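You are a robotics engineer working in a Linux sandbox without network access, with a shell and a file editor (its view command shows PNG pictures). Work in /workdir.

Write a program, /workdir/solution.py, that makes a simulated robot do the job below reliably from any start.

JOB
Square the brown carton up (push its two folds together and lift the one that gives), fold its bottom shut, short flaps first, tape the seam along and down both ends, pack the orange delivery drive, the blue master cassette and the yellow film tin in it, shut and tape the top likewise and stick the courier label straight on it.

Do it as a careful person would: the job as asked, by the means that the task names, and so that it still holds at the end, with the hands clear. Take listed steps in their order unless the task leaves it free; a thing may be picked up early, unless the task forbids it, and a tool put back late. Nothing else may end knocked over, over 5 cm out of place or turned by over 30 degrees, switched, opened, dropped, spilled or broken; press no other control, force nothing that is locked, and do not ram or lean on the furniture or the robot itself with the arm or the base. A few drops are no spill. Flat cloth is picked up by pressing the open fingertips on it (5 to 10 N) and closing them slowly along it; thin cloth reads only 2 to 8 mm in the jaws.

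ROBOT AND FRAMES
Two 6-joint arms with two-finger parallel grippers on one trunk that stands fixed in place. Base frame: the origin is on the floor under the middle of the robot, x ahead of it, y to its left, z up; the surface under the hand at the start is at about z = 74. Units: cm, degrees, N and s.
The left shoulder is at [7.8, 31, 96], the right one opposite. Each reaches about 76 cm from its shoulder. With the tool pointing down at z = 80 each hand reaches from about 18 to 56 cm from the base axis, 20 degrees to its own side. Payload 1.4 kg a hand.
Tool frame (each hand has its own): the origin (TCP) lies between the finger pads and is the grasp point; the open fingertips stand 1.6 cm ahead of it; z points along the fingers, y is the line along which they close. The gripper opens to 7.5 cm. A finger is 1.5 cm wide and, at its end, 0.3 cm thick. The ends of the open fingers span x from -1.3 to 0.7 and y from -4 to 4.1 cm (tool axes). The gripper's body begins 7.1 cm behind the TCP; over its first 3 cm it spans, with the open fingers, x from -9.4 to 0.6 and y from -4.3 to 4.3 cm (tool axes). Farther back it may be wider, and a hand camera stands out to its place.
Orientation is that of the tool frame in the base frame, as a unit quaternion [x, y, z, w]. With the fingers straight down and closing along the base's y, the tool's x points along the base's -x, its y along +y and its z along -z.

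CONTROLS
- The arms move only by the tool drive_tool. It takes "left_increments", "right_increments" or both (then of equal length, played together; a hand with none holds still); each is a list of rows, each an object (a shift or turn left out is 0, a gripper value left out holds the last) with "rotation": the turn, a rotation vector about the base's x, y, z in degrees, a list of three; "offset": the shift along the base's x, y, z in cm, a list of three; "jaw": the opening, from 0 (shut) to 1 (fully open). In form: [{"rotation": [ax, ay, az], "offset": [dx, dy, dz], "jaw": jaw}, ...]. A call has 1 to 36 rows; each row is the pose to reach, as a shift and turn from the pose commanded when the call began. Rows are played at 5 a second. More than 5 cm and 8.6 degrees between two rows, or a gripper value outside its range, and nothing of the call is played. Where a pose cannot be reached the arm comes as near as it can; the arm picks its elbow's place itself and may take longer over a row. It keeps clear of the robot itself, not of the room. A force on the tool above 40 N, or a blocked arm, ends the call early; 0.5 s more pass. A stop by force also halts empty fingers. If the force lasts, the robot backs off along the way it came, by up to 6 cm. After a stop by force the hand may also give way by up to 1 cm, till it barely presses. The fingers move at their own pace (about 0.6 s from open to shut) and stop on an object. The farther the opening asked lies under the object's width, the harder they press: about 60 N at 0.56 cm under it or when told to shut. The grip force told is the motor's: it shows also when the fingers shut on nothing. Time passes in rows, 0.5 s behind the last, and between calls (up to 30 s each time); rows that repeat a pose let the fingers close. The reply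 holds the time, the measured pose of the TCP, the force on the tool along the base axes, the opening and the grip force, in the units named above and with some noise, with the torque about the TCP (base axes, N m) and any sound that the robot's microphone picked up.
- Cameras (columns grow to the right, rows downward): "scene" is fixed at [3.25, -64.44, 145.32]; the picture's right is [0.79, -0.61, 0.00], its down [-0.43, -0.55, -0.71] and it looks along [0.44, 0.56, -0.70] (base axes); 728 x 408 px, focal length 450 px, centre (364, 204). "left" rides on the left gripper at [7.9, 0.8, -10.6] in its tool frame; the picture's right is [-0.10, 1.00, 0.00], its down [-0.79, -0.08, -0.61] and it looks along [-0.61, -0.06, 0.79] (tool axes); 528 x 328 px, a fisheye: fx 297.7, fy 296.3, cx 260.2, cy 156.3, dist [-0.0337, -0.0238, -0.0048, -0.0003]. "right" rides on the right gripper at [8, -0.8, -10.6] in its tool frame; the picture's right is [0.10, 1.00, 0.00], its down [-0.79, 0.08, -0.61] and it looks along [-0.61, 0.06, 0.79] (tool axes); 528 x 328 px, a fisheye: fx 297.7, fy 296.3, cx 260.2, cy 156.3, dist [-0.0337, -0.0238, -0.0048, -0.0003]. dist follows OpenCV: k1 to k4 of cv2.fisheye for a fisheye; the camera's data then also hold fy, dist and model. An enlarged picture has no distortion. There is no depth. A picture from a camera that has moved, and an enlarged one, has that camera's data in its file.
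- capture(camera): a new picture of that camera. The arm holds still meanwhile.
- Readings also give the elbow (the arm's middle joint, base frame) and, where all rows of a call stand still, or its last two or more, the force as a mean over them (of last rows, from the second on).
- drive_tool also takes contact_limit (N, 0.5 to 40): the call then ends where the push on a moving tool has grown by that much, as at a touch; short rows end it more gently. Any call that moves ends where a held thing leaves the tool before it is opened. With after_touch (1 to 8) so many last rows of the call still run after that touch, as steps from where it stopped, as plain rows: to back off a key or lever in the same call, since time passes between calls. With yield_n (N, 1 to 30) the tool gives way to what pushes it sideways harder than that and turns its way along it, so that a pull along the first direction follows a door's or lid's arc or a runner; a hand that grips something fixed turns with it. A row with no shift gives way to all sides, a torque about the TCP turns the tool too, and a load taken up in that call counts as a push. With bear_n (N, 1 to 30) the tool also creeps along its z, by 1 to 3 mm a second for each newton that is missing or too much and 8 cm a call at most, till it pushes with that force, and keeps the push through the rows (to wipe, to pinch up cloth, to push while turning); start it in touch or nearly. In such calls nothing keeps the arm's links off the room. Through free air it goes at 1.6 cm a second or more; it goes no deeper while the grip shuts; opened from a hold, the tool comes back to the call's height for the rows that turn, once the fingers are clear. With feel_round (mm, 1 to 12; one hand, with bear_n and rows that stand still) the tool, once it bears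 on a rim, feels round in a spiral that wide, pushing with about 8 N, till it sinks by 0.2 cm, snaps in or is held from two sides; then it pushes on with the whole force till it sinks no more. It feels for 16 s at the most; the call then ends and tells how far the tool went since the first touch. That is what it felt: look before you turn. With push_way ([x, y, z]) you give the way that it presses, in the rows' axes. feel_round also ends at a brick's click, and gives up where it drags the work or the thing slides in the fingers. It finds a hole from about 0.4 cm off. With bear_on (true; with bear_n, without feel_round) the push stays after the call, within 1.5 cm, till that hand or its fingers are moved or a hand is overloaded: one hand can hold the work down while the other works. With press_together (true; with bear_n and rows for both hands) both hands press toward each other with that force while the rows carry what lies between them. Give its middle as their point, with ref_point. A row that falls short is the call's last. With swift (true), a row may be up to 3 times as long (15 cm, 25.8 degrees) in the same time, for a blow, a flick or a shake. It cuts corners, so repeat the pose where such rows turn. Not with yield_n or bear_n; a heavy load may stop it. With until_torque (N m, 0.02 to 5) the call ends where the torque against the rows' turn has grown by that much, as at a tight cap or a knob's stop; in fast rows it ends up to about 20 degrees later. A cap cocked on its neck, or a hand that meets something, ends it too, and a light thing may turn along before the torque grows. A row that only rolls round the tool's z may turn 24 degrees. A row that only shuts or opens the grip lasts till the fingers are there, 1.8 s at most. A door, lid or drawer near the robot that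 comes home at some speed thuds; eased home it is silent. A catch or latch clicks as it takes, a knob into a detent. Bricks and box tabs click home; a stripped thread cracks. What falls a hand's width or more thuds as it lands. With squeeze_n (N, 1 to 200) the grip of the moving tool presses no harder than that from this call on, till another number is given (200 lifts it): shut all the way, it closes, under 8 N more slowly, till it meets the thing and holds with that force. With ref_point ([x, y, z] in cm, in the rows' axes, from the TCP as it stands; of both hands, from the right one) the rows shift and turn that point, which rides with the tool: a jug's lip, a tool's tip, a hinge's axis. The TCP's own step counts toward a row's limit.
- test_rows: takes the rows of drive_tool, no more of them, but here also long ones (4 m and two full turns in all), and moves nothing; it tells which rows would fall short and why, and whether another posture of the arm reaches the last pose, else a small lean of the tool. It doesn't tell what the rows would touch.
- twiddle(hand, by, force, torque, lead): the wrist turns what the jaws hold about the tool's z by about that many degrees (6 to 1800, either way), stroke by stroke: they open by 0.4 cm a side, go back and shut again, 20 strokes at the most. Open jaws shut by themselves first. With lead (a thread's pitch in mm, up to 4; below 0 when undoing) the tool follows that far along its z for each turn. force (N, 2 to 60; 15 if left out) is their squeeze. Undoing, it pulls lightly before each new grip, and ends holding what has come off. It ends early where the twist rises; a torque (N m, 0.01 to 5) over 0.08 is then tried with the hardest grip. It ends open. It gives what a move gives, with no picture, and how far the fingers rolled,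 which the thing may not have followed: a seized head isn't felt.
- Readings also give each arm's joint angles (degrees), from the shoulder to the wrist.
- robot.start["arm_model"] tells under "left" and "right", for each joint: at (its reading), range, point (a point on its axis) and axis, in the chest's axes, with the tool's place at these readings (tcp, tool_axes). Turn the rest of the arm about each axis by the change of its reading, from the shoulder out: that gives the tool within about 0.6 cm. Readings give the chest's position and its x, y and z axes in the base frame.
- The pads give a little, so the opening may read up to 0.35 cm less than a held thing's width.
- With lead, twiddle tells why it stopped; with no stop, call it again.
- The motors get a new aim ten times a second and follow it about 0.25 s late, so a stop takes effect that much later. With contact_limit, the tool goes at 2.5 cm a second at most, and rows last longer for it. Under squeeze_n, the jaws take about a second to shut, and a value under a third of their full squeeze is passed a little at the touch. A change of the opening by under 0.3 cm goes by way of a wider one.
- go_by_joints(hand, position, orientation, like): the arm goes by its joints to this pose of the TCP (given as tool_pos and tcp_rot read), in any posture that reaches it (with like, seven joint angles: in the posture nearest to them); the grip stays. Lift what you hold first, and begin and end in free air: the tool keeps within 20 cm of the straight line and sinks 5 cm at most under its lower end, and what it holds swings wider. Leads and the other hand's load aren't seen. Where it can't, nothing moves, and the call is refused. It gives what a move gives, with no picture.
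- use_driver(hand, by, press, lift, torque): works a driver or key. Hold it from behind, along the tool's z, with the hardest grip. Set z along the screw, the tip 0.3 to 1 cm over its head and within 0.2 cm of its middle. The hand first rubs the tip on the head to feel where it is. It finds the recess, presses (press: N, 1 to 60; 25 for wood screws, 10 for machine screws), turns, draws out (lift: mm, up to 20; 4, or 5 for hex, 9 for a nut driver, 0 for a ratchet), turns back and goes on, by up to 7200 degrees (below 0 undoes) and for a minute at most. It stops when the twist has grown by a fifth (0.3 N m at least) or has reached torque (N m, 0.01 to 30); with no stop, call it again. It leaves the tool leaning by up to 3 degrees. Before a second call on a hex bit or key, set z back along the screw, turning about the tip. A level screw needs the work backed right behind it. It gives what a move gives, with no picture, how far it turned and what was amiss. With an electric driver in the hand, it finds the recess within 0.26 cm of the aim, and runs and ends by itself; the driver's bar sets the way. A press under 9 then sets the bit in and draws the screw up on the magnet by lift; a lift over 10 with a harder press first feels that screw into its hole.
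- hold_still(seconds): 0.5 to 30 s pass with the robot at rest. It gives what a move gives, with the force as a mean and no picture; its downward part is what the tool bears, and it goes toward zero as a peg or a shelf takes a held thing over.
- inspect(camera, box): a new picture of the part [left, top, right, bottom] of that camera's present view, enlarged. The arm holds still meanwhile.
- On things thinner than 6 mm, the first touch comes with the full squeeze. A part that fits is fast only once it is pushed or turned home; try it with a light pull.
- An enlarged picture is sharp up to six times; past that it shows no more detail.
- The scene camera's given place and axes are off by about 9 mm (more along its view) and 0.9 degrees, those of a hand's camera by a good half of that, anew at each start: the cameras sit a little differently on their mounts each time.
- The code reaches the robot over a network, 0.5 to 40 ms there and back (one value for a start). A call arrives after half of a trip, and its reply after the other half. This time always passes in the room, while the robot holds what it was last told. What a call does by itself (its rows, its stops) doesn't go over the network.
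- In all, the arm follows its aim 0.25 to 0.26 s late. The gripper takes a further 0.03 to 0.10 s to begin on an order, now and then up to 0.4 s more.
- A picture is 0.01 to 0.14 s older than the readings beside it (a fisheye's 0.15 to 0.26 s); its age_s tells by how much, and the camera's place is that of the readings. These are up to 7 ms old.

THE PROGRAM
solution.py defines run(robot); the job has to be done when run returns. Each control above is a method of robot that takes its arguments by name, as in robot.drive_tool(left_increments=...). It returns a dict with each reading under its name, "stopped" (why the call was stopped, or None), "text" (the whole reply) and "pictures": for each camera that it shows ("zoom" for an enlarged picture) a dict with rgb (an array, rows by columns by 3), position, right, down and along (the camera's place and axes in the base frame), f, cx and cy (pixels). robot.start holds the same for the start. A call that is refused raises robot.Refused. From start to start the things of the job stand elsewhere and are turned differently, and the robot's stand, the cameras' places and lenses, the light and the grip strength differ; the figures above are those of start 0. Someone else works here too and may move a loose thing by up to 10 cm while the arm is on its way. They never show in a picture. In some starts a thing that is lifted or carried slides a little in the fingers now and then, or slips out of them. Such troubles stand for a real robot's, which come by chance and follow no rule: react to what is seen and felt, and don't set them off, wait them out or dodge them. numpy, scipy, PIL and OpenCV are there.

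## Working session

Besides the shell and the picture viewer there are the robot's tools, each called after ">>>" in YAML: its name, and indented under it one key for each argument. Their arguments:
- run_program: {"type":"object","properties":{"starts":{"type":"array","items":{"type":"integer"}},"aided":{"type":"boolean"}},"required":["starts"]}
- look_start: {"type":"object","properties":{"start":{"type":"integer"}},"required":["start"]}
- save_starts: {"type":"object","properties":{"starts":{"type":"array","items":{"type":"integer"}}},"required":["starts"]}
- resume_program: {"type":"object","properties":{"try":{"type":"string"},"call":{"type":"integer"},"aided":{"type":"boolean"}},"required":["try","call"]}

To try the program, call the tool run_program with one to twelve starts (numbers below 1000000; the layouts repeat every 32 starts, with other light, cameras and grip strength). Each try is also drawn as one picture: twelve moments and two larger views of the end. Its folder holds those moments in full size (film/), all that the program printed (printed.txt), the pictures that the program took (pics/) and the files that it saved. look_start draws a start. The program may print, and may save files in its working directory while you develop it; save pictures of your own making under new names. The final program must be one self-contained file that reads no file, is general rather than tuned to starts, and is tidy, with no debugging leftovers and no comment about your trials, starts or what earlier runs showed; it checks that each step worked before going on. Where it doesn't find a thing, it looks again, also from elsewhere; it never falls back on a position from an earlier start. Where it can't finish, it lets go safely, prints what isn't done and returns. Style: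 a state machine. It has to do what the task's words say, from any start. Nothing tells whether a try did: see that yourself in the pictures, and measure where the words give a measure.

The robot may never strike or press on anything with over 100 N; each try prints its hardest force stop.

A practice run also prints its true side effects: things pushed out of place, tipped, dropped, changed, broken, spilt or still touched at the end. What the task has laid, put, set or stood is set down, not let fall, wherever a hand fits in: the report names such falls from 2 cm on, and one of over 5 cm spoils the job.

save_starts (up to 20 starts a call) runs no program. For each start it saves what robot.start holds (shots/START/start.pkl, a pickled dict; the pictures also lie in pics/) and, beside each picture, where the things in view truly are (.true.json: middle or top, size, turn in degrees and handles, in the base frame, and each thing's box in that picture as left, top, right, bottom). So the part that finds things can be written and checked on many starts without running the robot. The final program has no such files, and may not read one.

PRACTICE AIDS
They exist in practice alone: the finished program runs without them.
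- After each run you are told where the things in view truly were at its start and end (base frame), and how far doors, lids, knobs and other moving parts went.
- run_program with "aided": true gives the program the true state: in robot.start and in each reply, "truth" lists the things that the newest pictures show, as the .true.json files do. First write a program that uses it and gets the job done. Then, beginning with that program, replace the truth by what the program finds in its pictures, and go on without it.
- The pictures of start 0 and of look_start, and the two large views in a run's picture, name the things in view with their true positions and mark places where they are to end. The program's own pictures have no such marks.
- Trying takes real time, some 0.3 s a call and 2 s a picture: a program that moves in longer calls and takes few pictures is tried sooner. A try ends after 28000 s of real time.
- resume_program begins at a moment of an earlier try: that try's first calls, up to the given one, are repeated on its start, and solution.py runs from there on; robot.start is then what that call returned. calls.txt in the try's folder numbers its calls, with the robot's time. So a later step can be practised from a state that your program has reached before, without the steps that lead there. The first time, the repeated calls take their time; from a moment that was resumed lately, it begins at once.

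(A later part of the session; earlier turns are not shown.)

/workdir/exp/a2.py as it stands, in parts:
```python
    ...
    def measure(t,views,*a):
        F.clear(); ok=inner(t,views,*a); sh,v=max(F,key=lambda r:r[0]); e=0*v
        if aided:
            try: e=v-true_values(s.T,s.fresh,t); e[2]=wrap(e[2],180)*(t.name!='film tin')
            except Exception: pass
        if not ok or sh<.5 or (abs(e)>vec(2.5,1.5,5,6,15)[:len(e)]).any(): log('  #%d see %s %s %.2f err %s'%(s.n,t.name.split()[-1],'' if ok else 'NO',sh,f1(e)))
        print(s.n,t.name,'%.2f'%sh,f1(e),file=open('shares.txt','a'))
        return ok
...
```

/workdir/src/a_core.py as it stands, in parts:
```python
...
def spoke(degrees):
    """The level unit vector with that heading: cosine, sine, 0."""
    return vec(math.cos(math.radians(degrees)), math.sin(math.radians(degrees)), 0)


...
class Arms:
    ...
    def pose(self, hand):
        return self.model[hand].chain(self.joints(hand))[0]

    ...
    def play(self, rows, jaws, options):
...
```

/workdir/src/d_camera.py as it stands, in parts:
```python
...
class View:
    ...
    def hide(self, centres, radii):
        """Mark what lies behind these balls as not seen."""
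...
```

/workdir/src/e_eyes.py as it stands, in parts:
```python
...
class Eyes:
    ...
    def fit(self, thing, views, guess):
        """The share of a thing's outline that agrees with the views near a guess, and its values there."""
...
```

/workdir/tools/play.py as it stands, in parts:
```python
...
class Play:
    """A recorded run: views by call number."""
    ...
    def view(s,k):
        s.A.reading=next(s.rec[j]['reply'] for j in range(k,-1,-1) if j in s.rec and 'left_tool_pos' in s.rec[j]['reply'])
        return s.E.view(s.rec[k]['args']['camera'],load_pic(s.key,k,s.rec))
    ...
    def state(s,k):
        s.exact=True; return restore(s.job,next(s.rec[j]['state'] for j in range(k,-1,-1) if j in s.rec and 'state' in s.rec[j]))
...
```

```bash
cd /workdir && cat src/b_things.py
```

```text
# ---------------------------------------------------------------- things

CORNERS = np.array(list(itertools.product((-1.0, 1.0), repeat=3)))


def block(centre, *halves):
    """Corners of a block, from its centre and three half edges."""
    return centre + CORNERS @ np.array(halves, float)


def slab(xs, ys, zs):
    return np.array(list(itertools.product(xs, ys, zs)), float)


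def sheet(length, width):
    """A grid of points on a rectangle round the origin."""
    steps = np.linspace(-0.5, 0.5, 60)
    return slab(length * steps, width * steps, [0]).reshape(60, 60, 3)


def drum(x, y, radius, zs):
    return np.array([vec(x, y, z) + radius * spoke(angle) for z in zs for angle in range(0, 360, 15)])


class Thing:
    """A thing on the table, made of convex parts. Its values are x, y, yaw and whatever else shapes it.

    `patches` tells which parts show which colour; a later patch covers an earlier one.
    """

    YAWS = range(0, 180, 6)
    DOUBT = 1  # how many times as far as usual the cameras may be off where they look at it

    def __init__(self, name, parts, patches):
        self.name, self.own_parts, self.patches, self.values = name, parts, patches, None
        self.guises, self.top_patches = [self], patches  # what it may look like, and how it shows on the map

    @property
    def frame(self):
        return level(*self.values[:3])

    def parts(self, values=None):
        frame = self.frame if values is None else level(*values)
        return [frame @ part for part in self.own_parts]

    def variants(self):
        """What the values after x, y and yaw may be."""
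        return [self.values[3:]]

    def bounds(self, values=None):
        """The middle and the radius of a ball round the thing."""
        corners = np.vstack(self.parts(values))
        middle = (corners.min(0) + corners.max(0)) / 2
        return middle, np.linalg.norm(corners - middle, axis=1).max()


class Item(Thing):
    """A thing to pack. It lies in the carton `place` cm from the middle and `layer` cm over the floor."""

    def __init__(self, name, colour, size, sticker, place, layer=0.0):
        self.length, self.width, self.height = size
        self.colour, self.place, self.layer, self.round = colour, place, layer, self.length == self.width
        self.radius = self.width / 2 if self.round else math.hypot(self.length, self.width) / 2
        body = drum(0, 0, self.radius, (0, self.height)) if self.round else block(self.height / 2 * Z, *np.diag(size) / 2)
        super().__init__(name, [body, block(self.height * Z, *np.diag([*sticker, 0.05]) / 2)], {colour: [0], "pale": [1]})

    def tumbled(self):
        """From now on it may lie with its sticker down."""
        self.guises = [self, Thing(self.name, self.own_parts, {self.colour: [0]})]


class Gun(Thing):
    """The tape gun, lying on its side: the origin is under the middle of the roll and the handle points along -x."""

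    YAWS = range(-180, 180, 6)
    ROLLER, GRIP, MIDDLE, WEIGHT = vec(10.7, -5.85, 2.9), vec(-9.7, -2.55, 2.9), vec(-1.9, -0.85, 2.9), 4.7
    SLIDING_HOLD = Pose(GRIP, turn(Y, -30) @ DOWN)
    TAPING_HOLD = Pose(GRIP, turn(Y, -30) @ turn(Z, 180) @ DOWN)

    def __init__(self):
        roll, hub, roller = drum(0, 0, 5.15, (0.5, 5.3)), drum(0, 0, 3.65, (5.3, 5.5)), drum(*self.ROLLER[:2], 1.25, (0.4, 5.4))
        handle = slab((-18.75, -6.7), (-3.55, -1.55), (1.3, 4.5))
        super().__init__("tape gun", [roll, hub, handle, roller], {"orange": [0], "red": [2, 1]})


class Feeder(Thing):
    """The label feeder: the origin is under the middle of the label, which juts out along -x."""

    YAWS, DOUBT = range(-66, 67, 6), 4

    def __init__(self):
        body, label = slab((-1.7, 9.1), (-5.9, 5.9), (0, 7.2)), slab((-5, 3.6), (-2.8, 2.8), (7.4, 7.5))
        super().__init__("label feeder", [body, label, slab((-5, 0), (-2.8, 2.8), (0, 7.4))], {"black": [0], "white": [1]})
        self.top_patches = {"dark": [0], "pale": [1]}


class Carton(Thing):
    """The carton. Its values are x, y, the heading of the long walls and the angle between neighbouring walls.

    `lying`, it rests on a long wall, whose middle x and y give. Standing, it rests on open flaps or (`floored`) on
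    its shut bottom; `short` and `long` then tell how far the upper flaps are folded, from 0 (open) to 90 (shut).
    """

    LENGTH, WIDTH, CARD, FLAP, SHORT_HINGE, LONG_HINGE = 20.0, 13.0, 0.35, 6.65, 4.45, 4.8
    FLAT, AJAR, SLANTED = 2.0, 14.0, 48.0  # between the walls: as it comes, once the creases have given, and sprung back from square
    CREASED, SPRUNG = 28.0, 45.0  # the short flaps once they hold the carton square, and the long ones when let go

    def __init__(self):
        super().__init__("carton", [], {"card": range(9)})
        self.lying, self.floored, self.taped, self.short, self.long = True, False, False, 0, 0

    @property
    def waist(self):
        """Height of the standing walls' middle over the table."""
        return self.LONG_HINGE + (0.3 if self.floored else self.FLAP)

    @property
    def lid(self):
        """Height of the shut long flaps over the table."""
        return self.waist + self.LONG_HINGE + self.CARD / 2

    def variants(self):
        return [[self.FLAT], [self.SLANTED / 2], [self.SLANTED]] if self.lying else super().variants()

    def parts(self, values=None):
        x, y, yaw, corner = self.values if values is None else values
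        across = spoke(180 - corner)
        short, long = across * self.WIDTH / 2, X * self.LENGTH / 2
        frame = (level(x, y, yaw, self.CARD) @ Pose(R=turn(X, 90)) @ Pose(short) if self.lying
                 else level(x, y, yaw, self.waist))
        walls = ((long, short, np.cross(across, Z), self.SHORT_HINGE, self.short), (short, long, Y, self.LONG_HINGE, self.long))
        skin = self.CARD * max(across[1], 0.3)
        plates = [block(NOTHING, long + skin * X, short + skin * across, Z * self.LONG_HINGE)]
        for (middle, half, normal, hinge, upper), side in itertools.product(walls, (1, -1)):
            out = side * normal
            centre = side * middle + out * self.CARD / 2
            for end, angle in ((Z, upper), (-Z, 90 * self.floored)):
                c, s, _ = spoke(angle)
                leaf = (c * end - s * out) * self.FLAP / 2
                plates.append(block(centre + end * hinge + leaf, half - 0.3 * unit(half), leaf,
                                    (c * out + s * end) * self.CARD / 2))
        return list(frame @ np.array(plates))


class Solids:
    """Convex parts to keep away from."""

    def __init__(self, parts):
        planes = [np.unique(ConvexHull(part).equations.round(3), axis=0) for part in parts] or [[(0, 0, 0, 99.0)]]
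        self.firsts = np.cumsum([0] + [len(some) for some in planes[:-1]])
        self.planes = np.vstack(planes)

    def distance(self, points):
        return np.maximum.reduceat(points @ self.planes[:, :3].T + self.planes[:, 3], self.firsts, axis=-1).min(-1)
```

```bash
cd /workdir && cat > tools/jumps.py <<'E'
import pickle,glob,re,numpy as np,sys
for f in sorted(glob.glob('runs/0[78]*/rec.pkl')):
    recs={}
    try:
        with open(f,'rb') as fh:
            while True:
                try: o=pickle.load(fh)
                except EOFError: break
                if isinstance(o,dict) and 'k' in o: recs[o['k']]=o
                elif isinstance(o,list): recs.update({r['k']:r for r in o if 'k' in r})
                elif isinstance(o,dict): recs.update(o)
    except Exception as e: print(f,e); continue
    log=[(int(m.group(1)),m.group(2)) for m in re.finditer(r'^#(\d+) t\d+ == (\w+)',open(f.replace('rec.pkl','log.txt')).read(),re.M)]
    last={};lastp=None
    for k in sorted(k for k in recs if isinstance(k,int)):
        y=recs[k].get('reply') or {}
        hp=[np.array(y[h+'_tool_pos']) for h in('left','right')] if 'left_tool_pos' in y else lastp
        for t in y.get('truth') or []:
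            if 'centre' not in t: continue
            c=np.array(t['centre']); n=t['name']
            if n in last and last[n][1]>=k-3 and hp is not None and lastp is not None:
                d=c-last[n][0]
                if np.linalg.norm(d[:2])>2.5 and abs(d[2])<0.3 and c[2]<86:
                    dist=min(np.linalg.norm(p-last[n][0]) for p in lastp)
                    if dist>(19 if 'carton' in n else 14): print(f[5:17],k,'t%d'%y.get('t',0),next((s for kk,s in log if kk>=k),''),n,d.round(1),'hand %.0f -> %.0f'%(dist,min(np.linalg.norm(p-last[n][0]) for p in hp)))
            last[n]=(c,k)
        lastp=hp
E
timeout 280 python3 tools/jumps.py 2>&1 | grep -v "flap\|label " | cut -c1-140 | head -70
```

```text
Traceback (most recent call last):
  File "/workdir/tools/jumps.py", line 13, in <module>
    log=[(int(m.group(1)),m.group(2)) for m in re.finditer(r'^#(\d+) t\d+ == (\w+)',open(f.replace('rec.pkl','log.txt')).read(),re.M)]
                                                                                    ~~~~^^^^^^^^^^^^^^^^^^^^^^^^^^^^^^^^
FileNotFoundError: [Errno 2] No such file or directory: 'runs/072_start6/log.txt'
```

```bash
cd /workdir && cat tools/play.py | head -70; grep -n "def hide" -A12 src/d_camera.py; grep -n "def area" -A8 src/d_camera.py
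```

```text
exec(open('/workdir/tools/lib.py').read())
class Play:
    """A recorded run: views by call number."""
    def __init__(s,run,st):
        s.key=(run,st); s.rec=load_rec(s.key); s.start=dict(s.rec[0]['reply']); d=rundir(s.key)
        s.start['pictures']={c:dict(p,rgb=cv2.imread(next(f for f in (d+'/my/000_%s.png'%c,d+'/pics/000_%s.png'%c,'/workdir/shots/%d/pics/000_%s.png'%(st,c)) if os.path.exists(f)))[:,:,::-1].copy()) for c,p in s.start['pictures'].items()}
        s.job=Job(s); s.E=s.job.eyes; s.A=s.job.arms; s.first=[s.E.view(c,p) for c,p in s.start['pictures'].items()]
        s.shots=[k for k,r in s.rec.items() if r['name'] in('capture','inspect')]; s.at=0
    def view(s,k):
        s.A.reading=next(s.rec[j]['reply'] for j in range(k,-1,-1) if j in s.rec and 'left_tool_pos' in s.rec[j]['reply'])
        return s.E.view(s.rec[k]['args']['camera'],load_pic(s.key,k,s.rec))
    def truth(s,thing,k=9999):
        T=truth_upto(s.rec,k); T['label0']=next(truth_of(r)['courier label'] for r in s.rec.values() if 'courier label' in truth_of(r))
        return true_values(T,set(truth_of(s.rec[k])) if k in s.rec else T,thing)
    def state(s,k):
        s.exact=True; return restore(s.job,next(s.rec[j]['state'] for j in range(k,-1,-1) if j in s.rec and 'state' in s.rec[j]))
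    def feed(s):
        def look(cams):
            out=[s.view(k) for k in s.shots[s.at:s.at+len(cams)]]; s.at+=len(cams); return out
        s.E.look=look; s.job.pilot.go=lambda *a,**k:None
def show(s,parts,txt='',size=200):
    V=s.view; im=V.rgb[:,:,::-1].copy(); im[V.seen==0]//=2; k=size/im.shape[0]; im=cv2.resize(im,None,fx=k,fy=k,interpolation=cv2.INTER_AREA)
    for (_,ch),col in zip(s.patches,((0,255,0),(255,0,255))):
        m=cv2.resize(s.silhouette(parts,ch,s.shift)[0],im.shape[1::-1]); cv2.drawContours(im,cv2.findContours(m,cv2.RETR_LIST,cv2.CHAIN_APPROX_NONE)[0],-1,col,1)
    cv2.putText(im,txt,(2,12),0,.45,(0,255,255)); return im
KEEP=[]; _refine=refine
def refine(sightings,shape,*a,**k):
    r=_refine(sightings,shape,*a,**k); KEEP.append((sightings,shape(r[0]),r[1])); return r
def trace(run,st,a,b,k0=None):
    P=Play(run,st); P.state(k0 or b); P.T={}
    for k in range(a,b+1):
        r=P.rec.get(k)
        if not r or r['name']!='drive_tool': continue
        P.A.reading=r['reply']; P.n=k; P.T=truth_upto(P.rec,k); P.fresh=set(truth_of(r)); y=r['reply']
        print('#%d n%d'%(k,max(len(r['args'].get(h+'_increments',[])) for h in HANDS)),*['%s %s F%s'%(h[0],f1(P.A.tip(h)-74*Z),f1(y[h+'_force'],0)) for h in HANDS],Spy.carton(P),y.get('heard') or '')
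def guntrace(run,st,a,b):
    P=Play(run,st); P.state(b)
    for k in range(a,b+1):
        r=P.rec.get(k)
        if not r or r['name']!='drive_tool' or 'red tape gun' not in truth_of(r): continue
        A=P.A; A.reading=r['reply']; T=truth_upto(P.rec,k); g=T['red tape gun']; c=np.array(g['centre']); E=A.pose('right')@Gun.TAPING_HOLD.inv()
        B,_=true_box(T); B=Pose(B.p+4.98*Z,turn(Z,wrap(heading(B.R[:,0])-30,180)+30)); d=E.R.T@(c-g['handles'][0])
        R=Rotation.align_vectors([unit(c-g['handles'][0])],[E.R@unit(vec(9.35,1.75,0))])[0].as_matrix()@E.R
        print('#%d'%k,'read',f1(B.inv()@(E@Gun.ROLLER)),'true',f1(B.inv()@(c+R@vec(14.1,-5,0))),'handle',f1(E.inv()@g['handles'][0]),'dir %.1f %.1f'%(heading(d)-10.6,heading(d[::2])),'w%.2f'%A.width('right'),'g%.0f'%r['reply']['right_grip_force'],r['reply'].get('heard') or '')
61:    def hide(self, centres, radii):
62-        """Mark what lies behind these balls as not seen."""
63-        rows, columns = self.seen.shape
64-        rays = self.rays(np.stack(np.meshgrid(np.arange(1.5, columns, 4), np.arange(1.5, rows, 4)), -1))
65-        centres = centres - self.pose.p
66-        along = rays @ centres.T / np.linalg.norm(rays, axis=-1, keepdims=True)
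67-        free = (along < np.sqrt(np.maximum((centres ** 2).sum(1) - radii ** 2, 0))).all(-1)
68-        self.seen &= cv2.resize(free.astype(np.uint8), (columns, rows), interpolation=cv2.INTER_NEAREST)
69-
70-    def sample(self, points, image=None):
71-        """An image's values at a grid of base-frame points; 0 outside it."""
72-        pixels = self.project(points).astype(np.float32)
73-        return cv2.remap(self.rgb if image is None else image, pixels, None, cv2.INTER_LINEAR)
106:    def area(self, colour, frame, length, width):
107-        """How many square cm of a rectangle round a frame's origin show a colour."""
108-        return length * width * (self.sample(frame @ sheet(length, width), self.colour(colour)) > 0).mean()
109-
110-
111-class Sighting:
112-    """One view's part in a fit: the camera's correction, and where the thing's outlines show in the picture."""
113-
114-    SPACING, WINDOW = 5.0, 4
```

```bash
cd /workdir && sed -i "s|^    recs={}|    recs={}\n    if not os.path.exists(f.replace('rec.pkl','log.txt')): continue|; s|^import pickle,|import os,pickle,|" tools/jumps.py && timeout 200 python3 tools/jumps.py 2>&1 | grep -v "flap \|label " | cut -c1-140 | head -60
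```

```text
(no output)
```

```bash
cd /workdir && cat > tools/overtest.py <<'E'
import sys,re,glob,warnings; warnings.simplefilter('ignore')
exec(open('/workdir/tools/play.py').read())
rng=np.random.default_rng(0); ims=[]
for d in sorted(glob.glob('runs/%s*'%sys.argv[1]))[int(sys.argv[2])::2]:
    run,st=map(int,re.findall(r'\d+',d)); 
    if not os.path.exists(d+'/my'): continue
    P=Play(run,st); out=[]
    for m in re.finditer(r'^#(\d+) t\d+ == pack',open(d+'/log.txt').read(),re.M):
        k0=int(m.group(1)); P.state(k0); k=next(j for j in P.shots if j>k0); item=P.job.unpacked[0]; C=P.job.carton
        try: V=P.view(k)
        except Exception as e: continue
        off=max(2.5-abs(item.place),0); B=np.array([(side*(item.length/2-3)-off,0,1.0,2.5) for side in (1,-1)])
        V.hide(P.A.pose('left')@B[:,:3],B[:,3]+1.5)
        v0=C.values.copy(); t=time.time(); s0,v=P.E.fit(C,[V],v0); ok=P.E.measure(C,[V]); e0=np.linalg.norm((C.values-v0)[:2])
        a=rng.uniform(0,360); r=rng.uniform(3,10); C.values=v0+np.r_[r*spoke(a)[:2],rng.uniform(-5,5),0]; v1=C.values.copy()
        s1,_=P.E.fit(C,[V],v1); ok1=P.E.measure(C,[V])
        out.append('%.2f %d %.1f | r%.0f %.2f %d mv%.1f e%.1f'%(s0,ok,e0,r,s1,ok1,np.linalg.norm((C.values-v1)[:2]),np.linalg.norm((C.values-v0)[:2])))
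        if len(ims)<6: im=V.rgb[:,:,::-1].copy(); im[V.seen==0]//=3; ims.append(im)
    print(st,'  ||  '.join(out),flush=True)
cv2.imwrite('/tmp/ov%s.png'%sys.argv[2],np.vstack([np.hstack(ims[:3]),np.hstack(ims[3:6])]))
E
(timeout 250 python3 tools/overtest.py 087 0 & timeout 250 python3 tools/overtest.py 087 1; wait) 2>&1 | cut -c1-200
```

```text
236 0.80 1 0.7 | r5 0.54 1 mv2.5 e3.7  ||  0.71 1 0.2 | r9 0.00 1 mv8.6 e0.2  ||  0.68 1 2.9 | r8 0.57 1 mv10.6 e2.9
232 0.71 1 0.3 | r5 0.42 1 mv1.3 e3.8  ||  0.70 1 0.1 | r9 0.00 1 mv9.2 e0.6  ||  0.68 1 1.6 | r8 0.54 1 mv9.4 e1.6
238 0.74 1 0.3 | r9 0.58 1 mv10.2 e1.5  ||  0.76 1 0.2 | r3 0.71 1 mv3.4 e0.2  ||  0.84 1 1.0 | r9 0.87 1 mv0.5 e8.7
237 0.74 1 0.4 | r9 0.37 0 mv0.0 e8.7  ||  0.80 1 0.1 | r3 0.59 1 mv4.0 e1.3  ||  0.68 1 0.7 | r9 0.79 1 mv0.4 e8.7
240 0.84 1 0.4 | r6 0.60 1 mv5.8 e0.5  ||  0.77 1 0.4 | r8 0.85 1 mv2.2 e8.0
239 0.72 1 0.4 | r6 0.65 1 mv6.1 e0.5  ||  0.86 1 0.4 | r8 0.00 1 mv7.5 e0.5  ||  0.66 1 1.9 | r6 0.33 1 mv7.4 e1.9
242 0.65 1 0.5 | r6 0.49 1 mv2.5 e3.4  ||  0.67 1 0.3 | r8 0.00 1 mv7.4 e0.4  ||  0.70 1 0.4 | r6 0.29 0 mv0.0 e5.7
241 0.76 1 0.4 | r8 0.00 0 mv0.0 e7.8  ||  0.74 1 0.4 | r6 0.61 1 mv6.1 e0.4  ||  0.75 1 1.1 | r7 0.77 1 mv7.5 e0.8
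244 0.77 1 0.5 | r7 0.37 0 mv0.0 e6.7  ||  0.74 1 0.3 | r9 0.69 1 mv9.6 e1.8  ||  0.74 1 0.8 | r7 0.90 1 mv6.0 e1.6
243 0.84 1 0.4 | r9 0.50 1 mv8.2 e1.1  ||  0.85 1 0.2 | r7 0.79 1 mv6.5 e0.5  ||  0.02 0 0.0 | r5 0.04 0 mv0.0 e5.4
246 0.84 1 0.4 | r5 0.00 0 mv0.0 e5.4  ||  0.80 1 0.2 | r5 0.72 1 mv4.9 e0.3  ||  0.95 1 1.1 | r9 0.91 1 mv4.4 e8.5
245 0.82 1 0.5 | r5 0.58 1 mv5.1 e0.5  ||  0.78 1 0.5 | r9 0.00 1 mv8.8 e0.5  ||  0.75 1 0.6 | r9 0.80 1 mv3.8 e7.7
```

View /tmp/ov0.png

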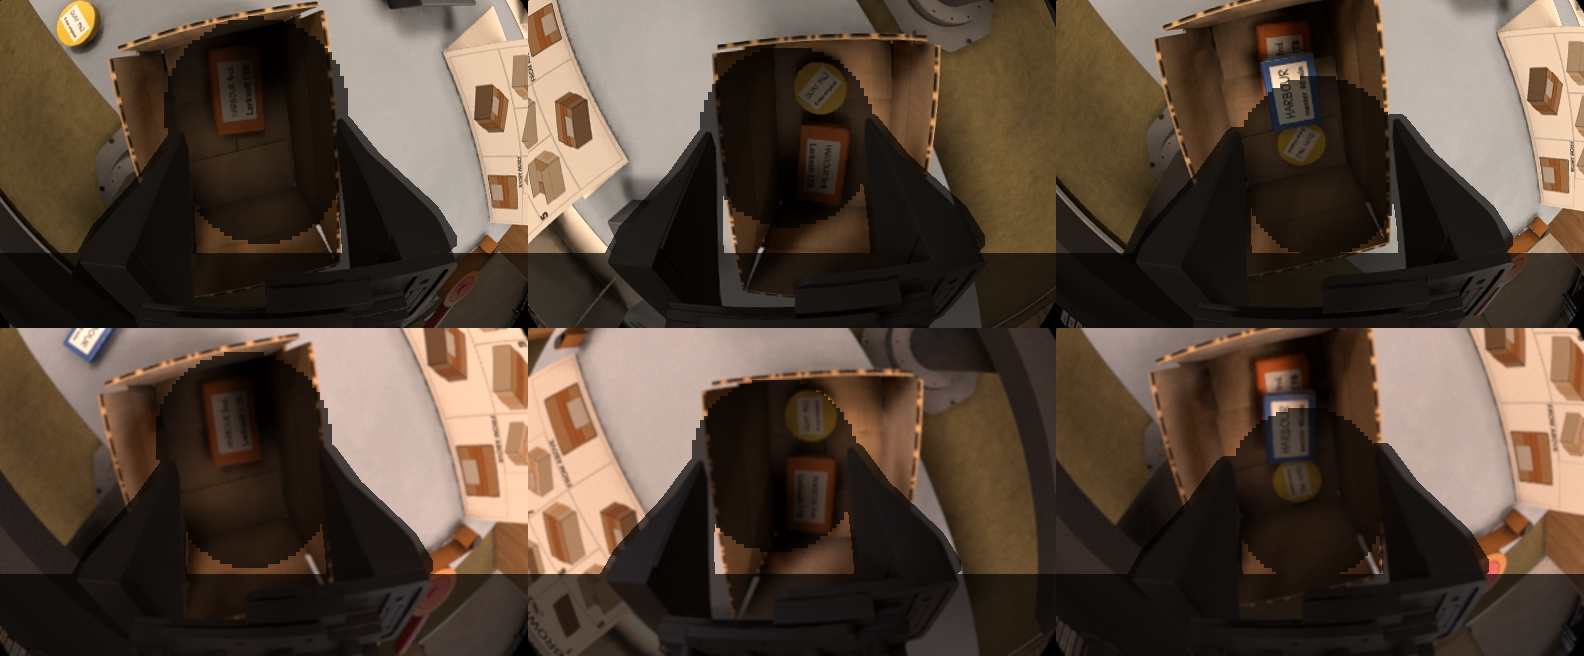

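```bash
cd /workdir && grep -n "def load_rec" -A10 tools/lib.py; cat src/c_pilot.py | sed -n 1,175p
```

```text
10:def load_rec(n): return {r['n']:r for r in pickle.load(open(rundir(n)+'/rec.pkl','rb'))}
11-def load_pic(n,k,rec=None):
12-    r=(rec or load_rec(n))[k]; p=dict(next(iter(r['reply']['pictures'].values())))
13-    p['rgb']=cv2.imread(glob.glob(rundir(n)+'/my/%03d_*.png'%k)[0])[:,:,::-1].copy(); return p
14-def truth_of(r): return {t['name'].replace('brown carton ','').replace('brown ',''):t for t in r['reply'].get('truth',[])}
15-_d,_=load_start(0)
16-MODEL={h:ArmModel(_d['arm_model'][h],Pose(_d['chest position'])) for h in HANDS}
17-def ortho(V,frame,xr,yr,ppc,grid=1):
18-    xs=np.arange(xr[0],xr[1],1/ppc); ys=np.arange(yr[0],yr[1],1/ppc)
19-    g=np.stack([*np.meshgrid(xs,ys),np.zeros((len(ys),len(xs)))],-1)
20-    im=V.sample(frame@g)[:,:,::-1].copy(); ov=im.copy()
# ---------------------------------------------------------------- finding poses and ways that keep clear

class Pilot:
    """Rates poses by the room that they leave, picks among plans, and takes the hands through free air."""

    AMPLE = 1.5
    ELBOW = 38.0  # with the elbow bent less than this, the force reading is wild
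    # Balls that fill a hand, in the tool frame: x, y, z, radius, and the share of the opening that adds to y.
    HAND = np.array([(x, side * y, z, radius, side * share)
                     for x, y, z, radius, share in ((-0.3, 0.1, 1.1, 0.6, 0.5), (-1.0, 0.2, -1.2, 1.2, 0.5),
                                                    (-2.0, 0.4, -4.2, 1.8, 0.5), (-4.6, 0.4, -3.2, 1.4, 0.5),
                                                    (-8.0, 0.5, -5.6, 1.6, 0.5), (-1.0, 2.8, -8.7, 1.8, 0),
                                                    (-7.8, 2.8, -8.7, 1.8, 0))
                     for side in (1, -1)]
                    + [(-4.4, 0, -12.5, 3.5, 0), (3.5, 0, -12.2, 1.2, 0), (8.7, 0, -11.6, 2.5, 0)])
    FINGERS = 6  # so many of the balls are the fingers' ends

    def __init__(self, arms, things):
        self.arms, self.things = arms, things
        self.cargo = {hand: np.empty((0, 4)) for hand in HANDS}  # balls round what a hand carries

    def solids(self, *spared):
        return Solids([part for thing in self.things if thing not in spared and thing.values is not None
                       for part in thing.parts()])

    def balls(self, hand, joints, opening, laden=True):
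        """Centres and radii of balls round a hand, its cargo, upper arm, wrist and forearm."""
        pose, points, axes = self.arms.model[hand].chain(joints)
        own = np.vstack([self.HAND[:, :4] + np.outer(self.HAND[:, 4], (0, opening, 0, 0))] + [self.cargo[hand]] * laden)
        elbow = points[2] + 6 * unit(np.cross(points[3] - points[2], axes[2]))
        wrist = points[4] + np.outer((-3.5, 2.0), SIDE[hand] * axes[4])
        centres = np.vstack([pose @ own[:, :3], np.linspace(points[1], points[2], 5)[2:], wrist, np.linspace(points[3], elbow, 4)])
        return centres, np.r_[own[:, 3], 4.5, 4.5, 6.0, 4.0, 4.5, 6.0, 4.0, 4.0, 5.0]

    def busy(self, hand):
        return self.arms.aim[hand].force.any() or len(self.cargo[hand]) > 0

    def margin(self, step, avoid=None, opening=0.0, beside=None):
        """The least room in cm at a step, to joint limits (at five degrees a cm), the robot, the table and solids.

        `beside` holds the balls of hands that stay where they are.
        """
        rooms, shapes = [], dict(beside or {})
        for hand, pose in step.items():
            model = self.arms.model[hand]
            joints = model.posture(pose)
            centres, radii = self.balls(hand, joints, opening)
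            short = np.linalg.norm(centres[:2].mean(0) - pose @ self.HAND[:2, :3].mean(0))
            rooms.append((centres[:, 2] - radii)[self.FINGERS:len(self.HAND)].min() - TABLE + 1.0)
            if avoid:
                rooms.append((avoid.distance(centres) - radii).min())
            ordered = self.arms.strained(hand, joints, pose)
            if pose.force.any():
                centres = self.balls(hand, ordered, opening)[0]
            shapes[hand] = (centres, radii)
            trunk = np.linalg.norm(np.maximum(centres[:, ::2] - (14.2, 84.5), 0), axis=1)
            shoulder = np.linalg.norm(np.maximum(centres - model.points[0], (-99, -99, 4)) - 4 * Z, axis=1) - 5
            pole = np.linalg.norm(centres[:, :2] - (-1.5, 0), axis=1) + 1.5
            rooms += [(np.min([trunk, shoulder, pole], 0) - radii).min() - 1.5,
                      min(model.room(joints) - 3, model.room(ordered) - 3, min(joints[2], ordered[2]) - self.ELBOW) / 5 - short]
        if len(shapes) == 2:
            rooms.append(self.apart(*shapes.values()))
        return min(rooms)

    @staticmethod
    def apart(first, second):
        distances = np.linalg.norm(first[0][:, None] - second[0], axis=-1)
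        return (distances - 1.2 * (first[1][:, None] + second[1])).min()

    def choose(self, plan, avoid=None, opening=0.0, **ranges):
        """The values, early in their ranges, with which plan(**values) gives steps with ample room; and that room."""
        best = (-math.inf, None, None)
        beside = {hand: self.balls(hand, self.arms.joints(hand), self.arms.width(hand)) for hand in HANDS if self.busy(hand)}
        for ranks in sorted(itertools.product(*(range(len(values)) for values in ranges.values())), key=sum):
            cost, room = 0.08 * sum(ranks), self.AMPLE
            if room - cost <= best[0]:
                break
            choice = {name: values[rank] for (name, values), rank in zip(ranges.items(), ranks)}
            for step in plan(**choice):
                room = min(room, self.margin(step, avoid, opening, beside))
                if room - cost <= best[0]:
                    break
            else:
                best = (room - cost, choice, room)
        return best[1:]

    def steps(self, plan, *rooms, **ranges):
        """The steps of the plan with the values that choose() picks."""
        return plan(**self.choose(plan, *rooms, **ranges)[0])

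    def pair(self, plan, *rooms, **ranges):
        """Steps for both hands together, each with the values that suit it."""
        return together(*(self.steps(plan, *rooms, hand=[hand], **ranges) for hand in HANDS))

    def bent(self, hand, pose):
        """Joint angles for a pose, with the hand drawn toward the shoulder as far as it takes to keep the elbow bent."""
        joints = self.arms.model[hand].solve(pose, 6.0)[0]
        return joints + max(self.ELBOW + 8 - joints[2], 0) * vec(0, -0.5, 1, -0.5, 0, 0)

    def way(self, hand, places, goal, opening):
        """Poses from a hand's place to the goal that keep clear of the things and the other arm; and the room lacking."""
        arms, model, other = self.arms, self.arms.model[hand], OTHER[hand]
        begin, avoid = places[hand].shifted(NOTHING), self.solids()
        beside = self.balls(other, arms.model[other].solve(places[other])[0], arms.width(other))

        def room(pose):
            return self.margin({hand: pose}, avoid, opening, {other: beside})

        def ladder(pose):
            return np.array([model.solve(pose)[0]] + [self.bent(hand, pose.shifted(3 * k * Z)) for k in range(1, 10)])

        ends = [(pose.p, room(pose) - 0.3) for pose in (begin, goal)]
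        ups, downs, rise = ladder(begin), ladder(goal), round((goal.p[2] - begin.p[2]) / 3)
        routes = []
        for up, down in {(0, 0), (1, 1), (3, 0), (0, 3), *((k + max(rise, 0), k + max(-rise, 0)) for k in (0, 1, 2, 4, 6))}:
            first, last = ups[:up + 1], downs[:down + 1][::-1]
            for shoulder, elbow in ((0, 0), (-15, 0), (-25, 22)):
                middle = (first[-1] + last[0]) / 2 + (0, shoulder, elbow, 0, 0, 0)
                routes.append(np.vstack([first, middle, last]))
        best = (math.inf, None, None)
        for knots in sorted(routes, key=lambda knots: np.abs(np.diff(knots, axis=0)).max(1).sum()):
            legs = np.abs(np.diff(knots, axis=0)).max(1)
            cost, poses = 0.01 * legs.sum(), []
            for joints in np.vstack([np.linspace(a, b, int(leg / 5) + 2)[1:] for a, b, leg in zip(knots, knots[1:], legs)]):
                if cost >= best[0]:
                    break
                poses.append(model.chain(joints)[0])
                wanted = min(2.0, *(least + 0.3 * np.linalg.norm(poses[-1].p - end) for end, least in ends))
                cost += max(0.0, wanted - room(poses[-1])) ** 2
            if cost < best[0]:
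                best = (cost, poses[:-1] + [goal], cost - 0.01 * legs.sum())
        return best[1], best[2] + max(0.0, -self.apart(self.balls(hand, downs[0], opening), beside)) ** 2

    def go(self, step, jaws=None, speed=22.0):
        """Take the hands to a step through free air, one after the other; an idle hand makes way if it has to."""
        arms, jaws = self.arms, jaws or {}
        for hand in step:
            arms.anchor(hand)
        orders = [list(order) for order in itertools.permutations(step.items())]
        orders += [[(other, self.parked(other)), *order] for order in orders for other in [OTHER[order[0][0]]]
                   if not self.busy(other)]
        best = (math.inf, None)
        for order in orders:
            places, legs, lack = dict(arms.aim), [], 0.0
            for hand, goal in order:
                if hand in jaws or (places[hand].gap(goal) > (0.1, 0.5)).any():
                    poses, lacking = self.way(hand, places, goal, max(arms.width(hand), jaws.get(hand, 0)))
                    places[hand], lack = goal, lack + lacking
                    legs.append((hand, poses))
            best = min(best, (lack, legs), key=lambda option: option[0])
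            if lack < 0.5:
                break
        for hand, poses in best[1]:
            arms.move(*({hand: pose} for pose in poses), speed=speed, spin=41, stride=10.5, jaws={hand: jaws[hand]} if hand in jaws else {})

    @staticmethod
    def parked(hand):
        return finger(hand, (34, 36 * SIDE[hand], 95), 15)

    def park(self, *hands):
        self.go({hand: self.parked(hand) for hand in hands or HANDS})

    def outward(self, hand, point):
        """The heading from a hand's shoulder to a point."""
        return heading(point - self.arms.model[hand].points[0])

    def reach(self, hand, points):
        """The level distance from a hand's shoulder to points."""
        return np.linalg.norm((points - self.arms.model[hand].points[0])[..., :2], axis=-1)
```

```bash
cd /workdir && sed -i "s/{r\['k'\]:r for r in o if 'k' in r}/{r['n']:r for r in o}/" tools/jumps.py && timeout 200 python3 tools/jumps.py 2>&1 | grep -v "flap \|label " | cut -c1-140 | head -60
```

```text
070_start1/r 97 t107 square_up orange delivery drive [-1.2  2.4  0. ] hand 22 -> 22
070_start1/r 97 t107 square_up yellow film tin [5.3 5.7 0. ] hand 15 -> 22
071_start0/r 424 t630 long_flaps orange delivery drive [  5.5 -12.3   0. ] hand 14 -> 20
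071_start3/r 61 t73 clear blue master cassette [ 4.9 17.8  0. ] hand 14 -> 25
071_start3/r 314 t396 long_flaps brown carton [-3.5  0.4  0. ] hand 30 -> 44
071_start4/r 452 t626 long_flaps orange delivery drive [  1.5 -16.    0. ] hand 15 -> 24
071_start9/r 384 t534 long_flaps orange delivery drive [  5.4 -11.5   0. ] hand 15 -> 20
074_start33/ 388 t563 long_flaps orange delivery drive [  5.5 -11.6   0. ] hand 14 -> 20
074_start33/ 426 t622 long_flaps orange delivery drive [-2.2 -1.5  0. ] hand 15 -> 15
074_start34/ 477 t648 long_flaps orange delivery drive [  4.9 -13.7  -0.1] hand 14 -> 21
074_start35/ 74 t88 clear blue master cassette [ 5.3 14.4  0. ] hand 14 -> 25
074_start35/ 461 t620 long_flaps orange delivery drive [  5.9 -12.3  -0.1] hand 14 -> 20
076_start32/ 498 t712 long_flaps orange delivery drive [  5.  -12.6   0. ] hand 15 -> 20
076_start33/ 414 t593 long_flaps orange delivery drive [  5.  -10.1   0. ] hand 15 -> 19
076_start36/ 515 t699 long_flaps orange delivery drive [  1.  -15.8   0. ] hand 16 -> 16
076_start36/ 515 t699 long_flaps blue master cassette [ -0.3 -11.1  -0.1] hand 14 -> 13
076_start37/ 443 t589 long_flaps orange delivery drive [  5.1 -11.7   0. ] hand 15 -> 20
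076_start38/ 545 t758 long_flaps orange delivery drive [  5.9 -12.   -0.1] hand 15 -> 20
076_start39/ 499 t669 long_flaps orange delivery drive [  4.5 -10.9  -0.1] hand 15 -> 19
076_start40/ 529 t720 long_flaps orange delivery drive [ -1.9 -17.7   0. ] hand 16 -> 17
076_start40/ 529 t720 long_flaps blue master cassette [ -2.8 -14.8   0. ] hand 14 -> 14
076_start41/ 417 t580 long_flaps orange delivery drive [  5.2 -11.5   0. ] hand 14 -> 20
076_start43/ 417 t591 long_flaps orange delivery drive [  5.6 -12.3  -0.1] hand 14 -> 20
076_start66/ 529 t731 long_flaps orange delivery drive [  5.5 -14.4  -0.1] hand 14 -> 22
076_start67/ 73 t85 clear blue master cassette [ 5. 14.  0.] hand 14 -> 25
076_start67/ 488 t664 long_flaps orange delivery drive [  4.4 -11.5   0. ] hand 15 -> 20
079_start12/ 452 t628 turn_over brown carton back wall [ 0.8 -2.4  0. ] hand 24 -> 16
079_start12/ 456 t636  brown carton [10.5  6.1  0. ] hand 30 -> 14
079_start12/ 456 t636  brown carton back wall [7.3 6.2 0. ] hand 23 -> 13
079_start13/ 74 t83 clear orange delivery drive [-0.3 12.3  0. ] hand 19 -> 24
079_start13/ 449 t610 pack brown carton [2.3 2.1 0. ] hand 22 -> 13
079_start13/ 449 t610 pack brown carton back wall [2.5 2.1 0. ] hand 30 -> 15
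079_start15/ 428 t592 long_flaps orange delivery drive [  5.3 -12.5   0. ] hand 15 -> 20
079_start16/ 201 t210 clear yellow film tin [ 0.7 -6.7  0. ] hand 45 -> 5
079_start17/ 428 t579 long_flaps orange delivery drive [  3.4 -15.9   0. ] hand 15 -> 16
079_start18/ 451 t622 long_flaps orange delivery drive [  5.3 -13.1   0. ] hand 14 -> 20
079_start19/ 78 t91 clear yellow film tin [6.1 0.4 0. ] hand 15 -> 32
079_start21/ 411 t586 long_flaps orange delivery drive [  3.6 -11.8   0. ] hand 14 -> 19
079_start39/ 466 t629 long_flaps orange delivery drive [  4.2 -12.1   0. ] hand 15 -> 20
079_start42/ 615 t837 spread_flaps brown carton [-2.  -3.3  0. ] hand 30 -> 40
079_start42/ 615 t837 spread_flaps brown carton right wall [-6.3 -4.9  0. ] hand 27 -> 48
079_start42/ 615 t837 spread_flaps brown carton back wall [-6.1 -0.5  0. ] hand 30 -> 45
080_start33/ 414 t590 long_flaps orange delivery drive [  5.1 -11.1   0. ] hand 14 -> 20
080_start44/ 499 t672 long_flaps orange delivery drive [  1.3 -16.7   0. ] hand 16 -> 16
080_start45/ 73 t80 clear orange delivery drive [-0.2 12.6  0. ] hand 18 -> 24
080_start45/ 435 t581 long_flaps orange delivery drive [  5.6 -12.1   0. ] hand 15 -> 21
080_start46/ 429 t603 long_flaps orange delivery drive [  6.3 -11.9   0. ] hand 14 -> 20
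080_start47/ 437 t581 long_flaps orange delivery drive [  4.9 -11.4   0. ] hand 14 -> 19
080_start48/ 454 t616 long_flaps orange delivery drive [  0.8 -17.4   0. ] hand 15 -> 16
080_start49/ 74 t82 clear yellow film tin [2.5 1.3 0. ] hand 18 -> 18
080_start49/ 438 t609 long_flaps orange delivery drive [  4.7 -16.5   0. ] hand 16 -> 17
080_start50/ 432 t607 long_flaps orange delivery drive [  6.  -12.3   0. ] hand 15 -> 20
080_start51/ 101 t107 clear yellow film tin [5.  0.3 0. ] hand 15 -> 31
080_start51/ 108 t118 clear blue master cassette [-1.4  5.8  0. ] hand 31 -> 6
080_start51/ 466 t612 long_flaps orange delivery drive [  4.9 -11.8   0. ] hand 14 -> 20
080_start52/ 431 t591 long_flaps orange delivery drive [  5.7 -11.8   0. ] hand 14 -> 20
080_start53/ 400 t572 long_flaps orange delivery drive [  4.4 -12.2   0. ] hand 14 -> 20
080_start74/ 569 t755 long_flaps orange delivery drive [  5.2 -12.3   0. ] hand 14 -> 20
082_start26/ 455 t625 long_flaps orange delivery drive [  4.9 -13.3   0. ] hand 14 -> 21
082_start29/ 433 t616 long_flaps orange delivery drive [  1.  -15.9   0. ] hand 16 -> 16
```

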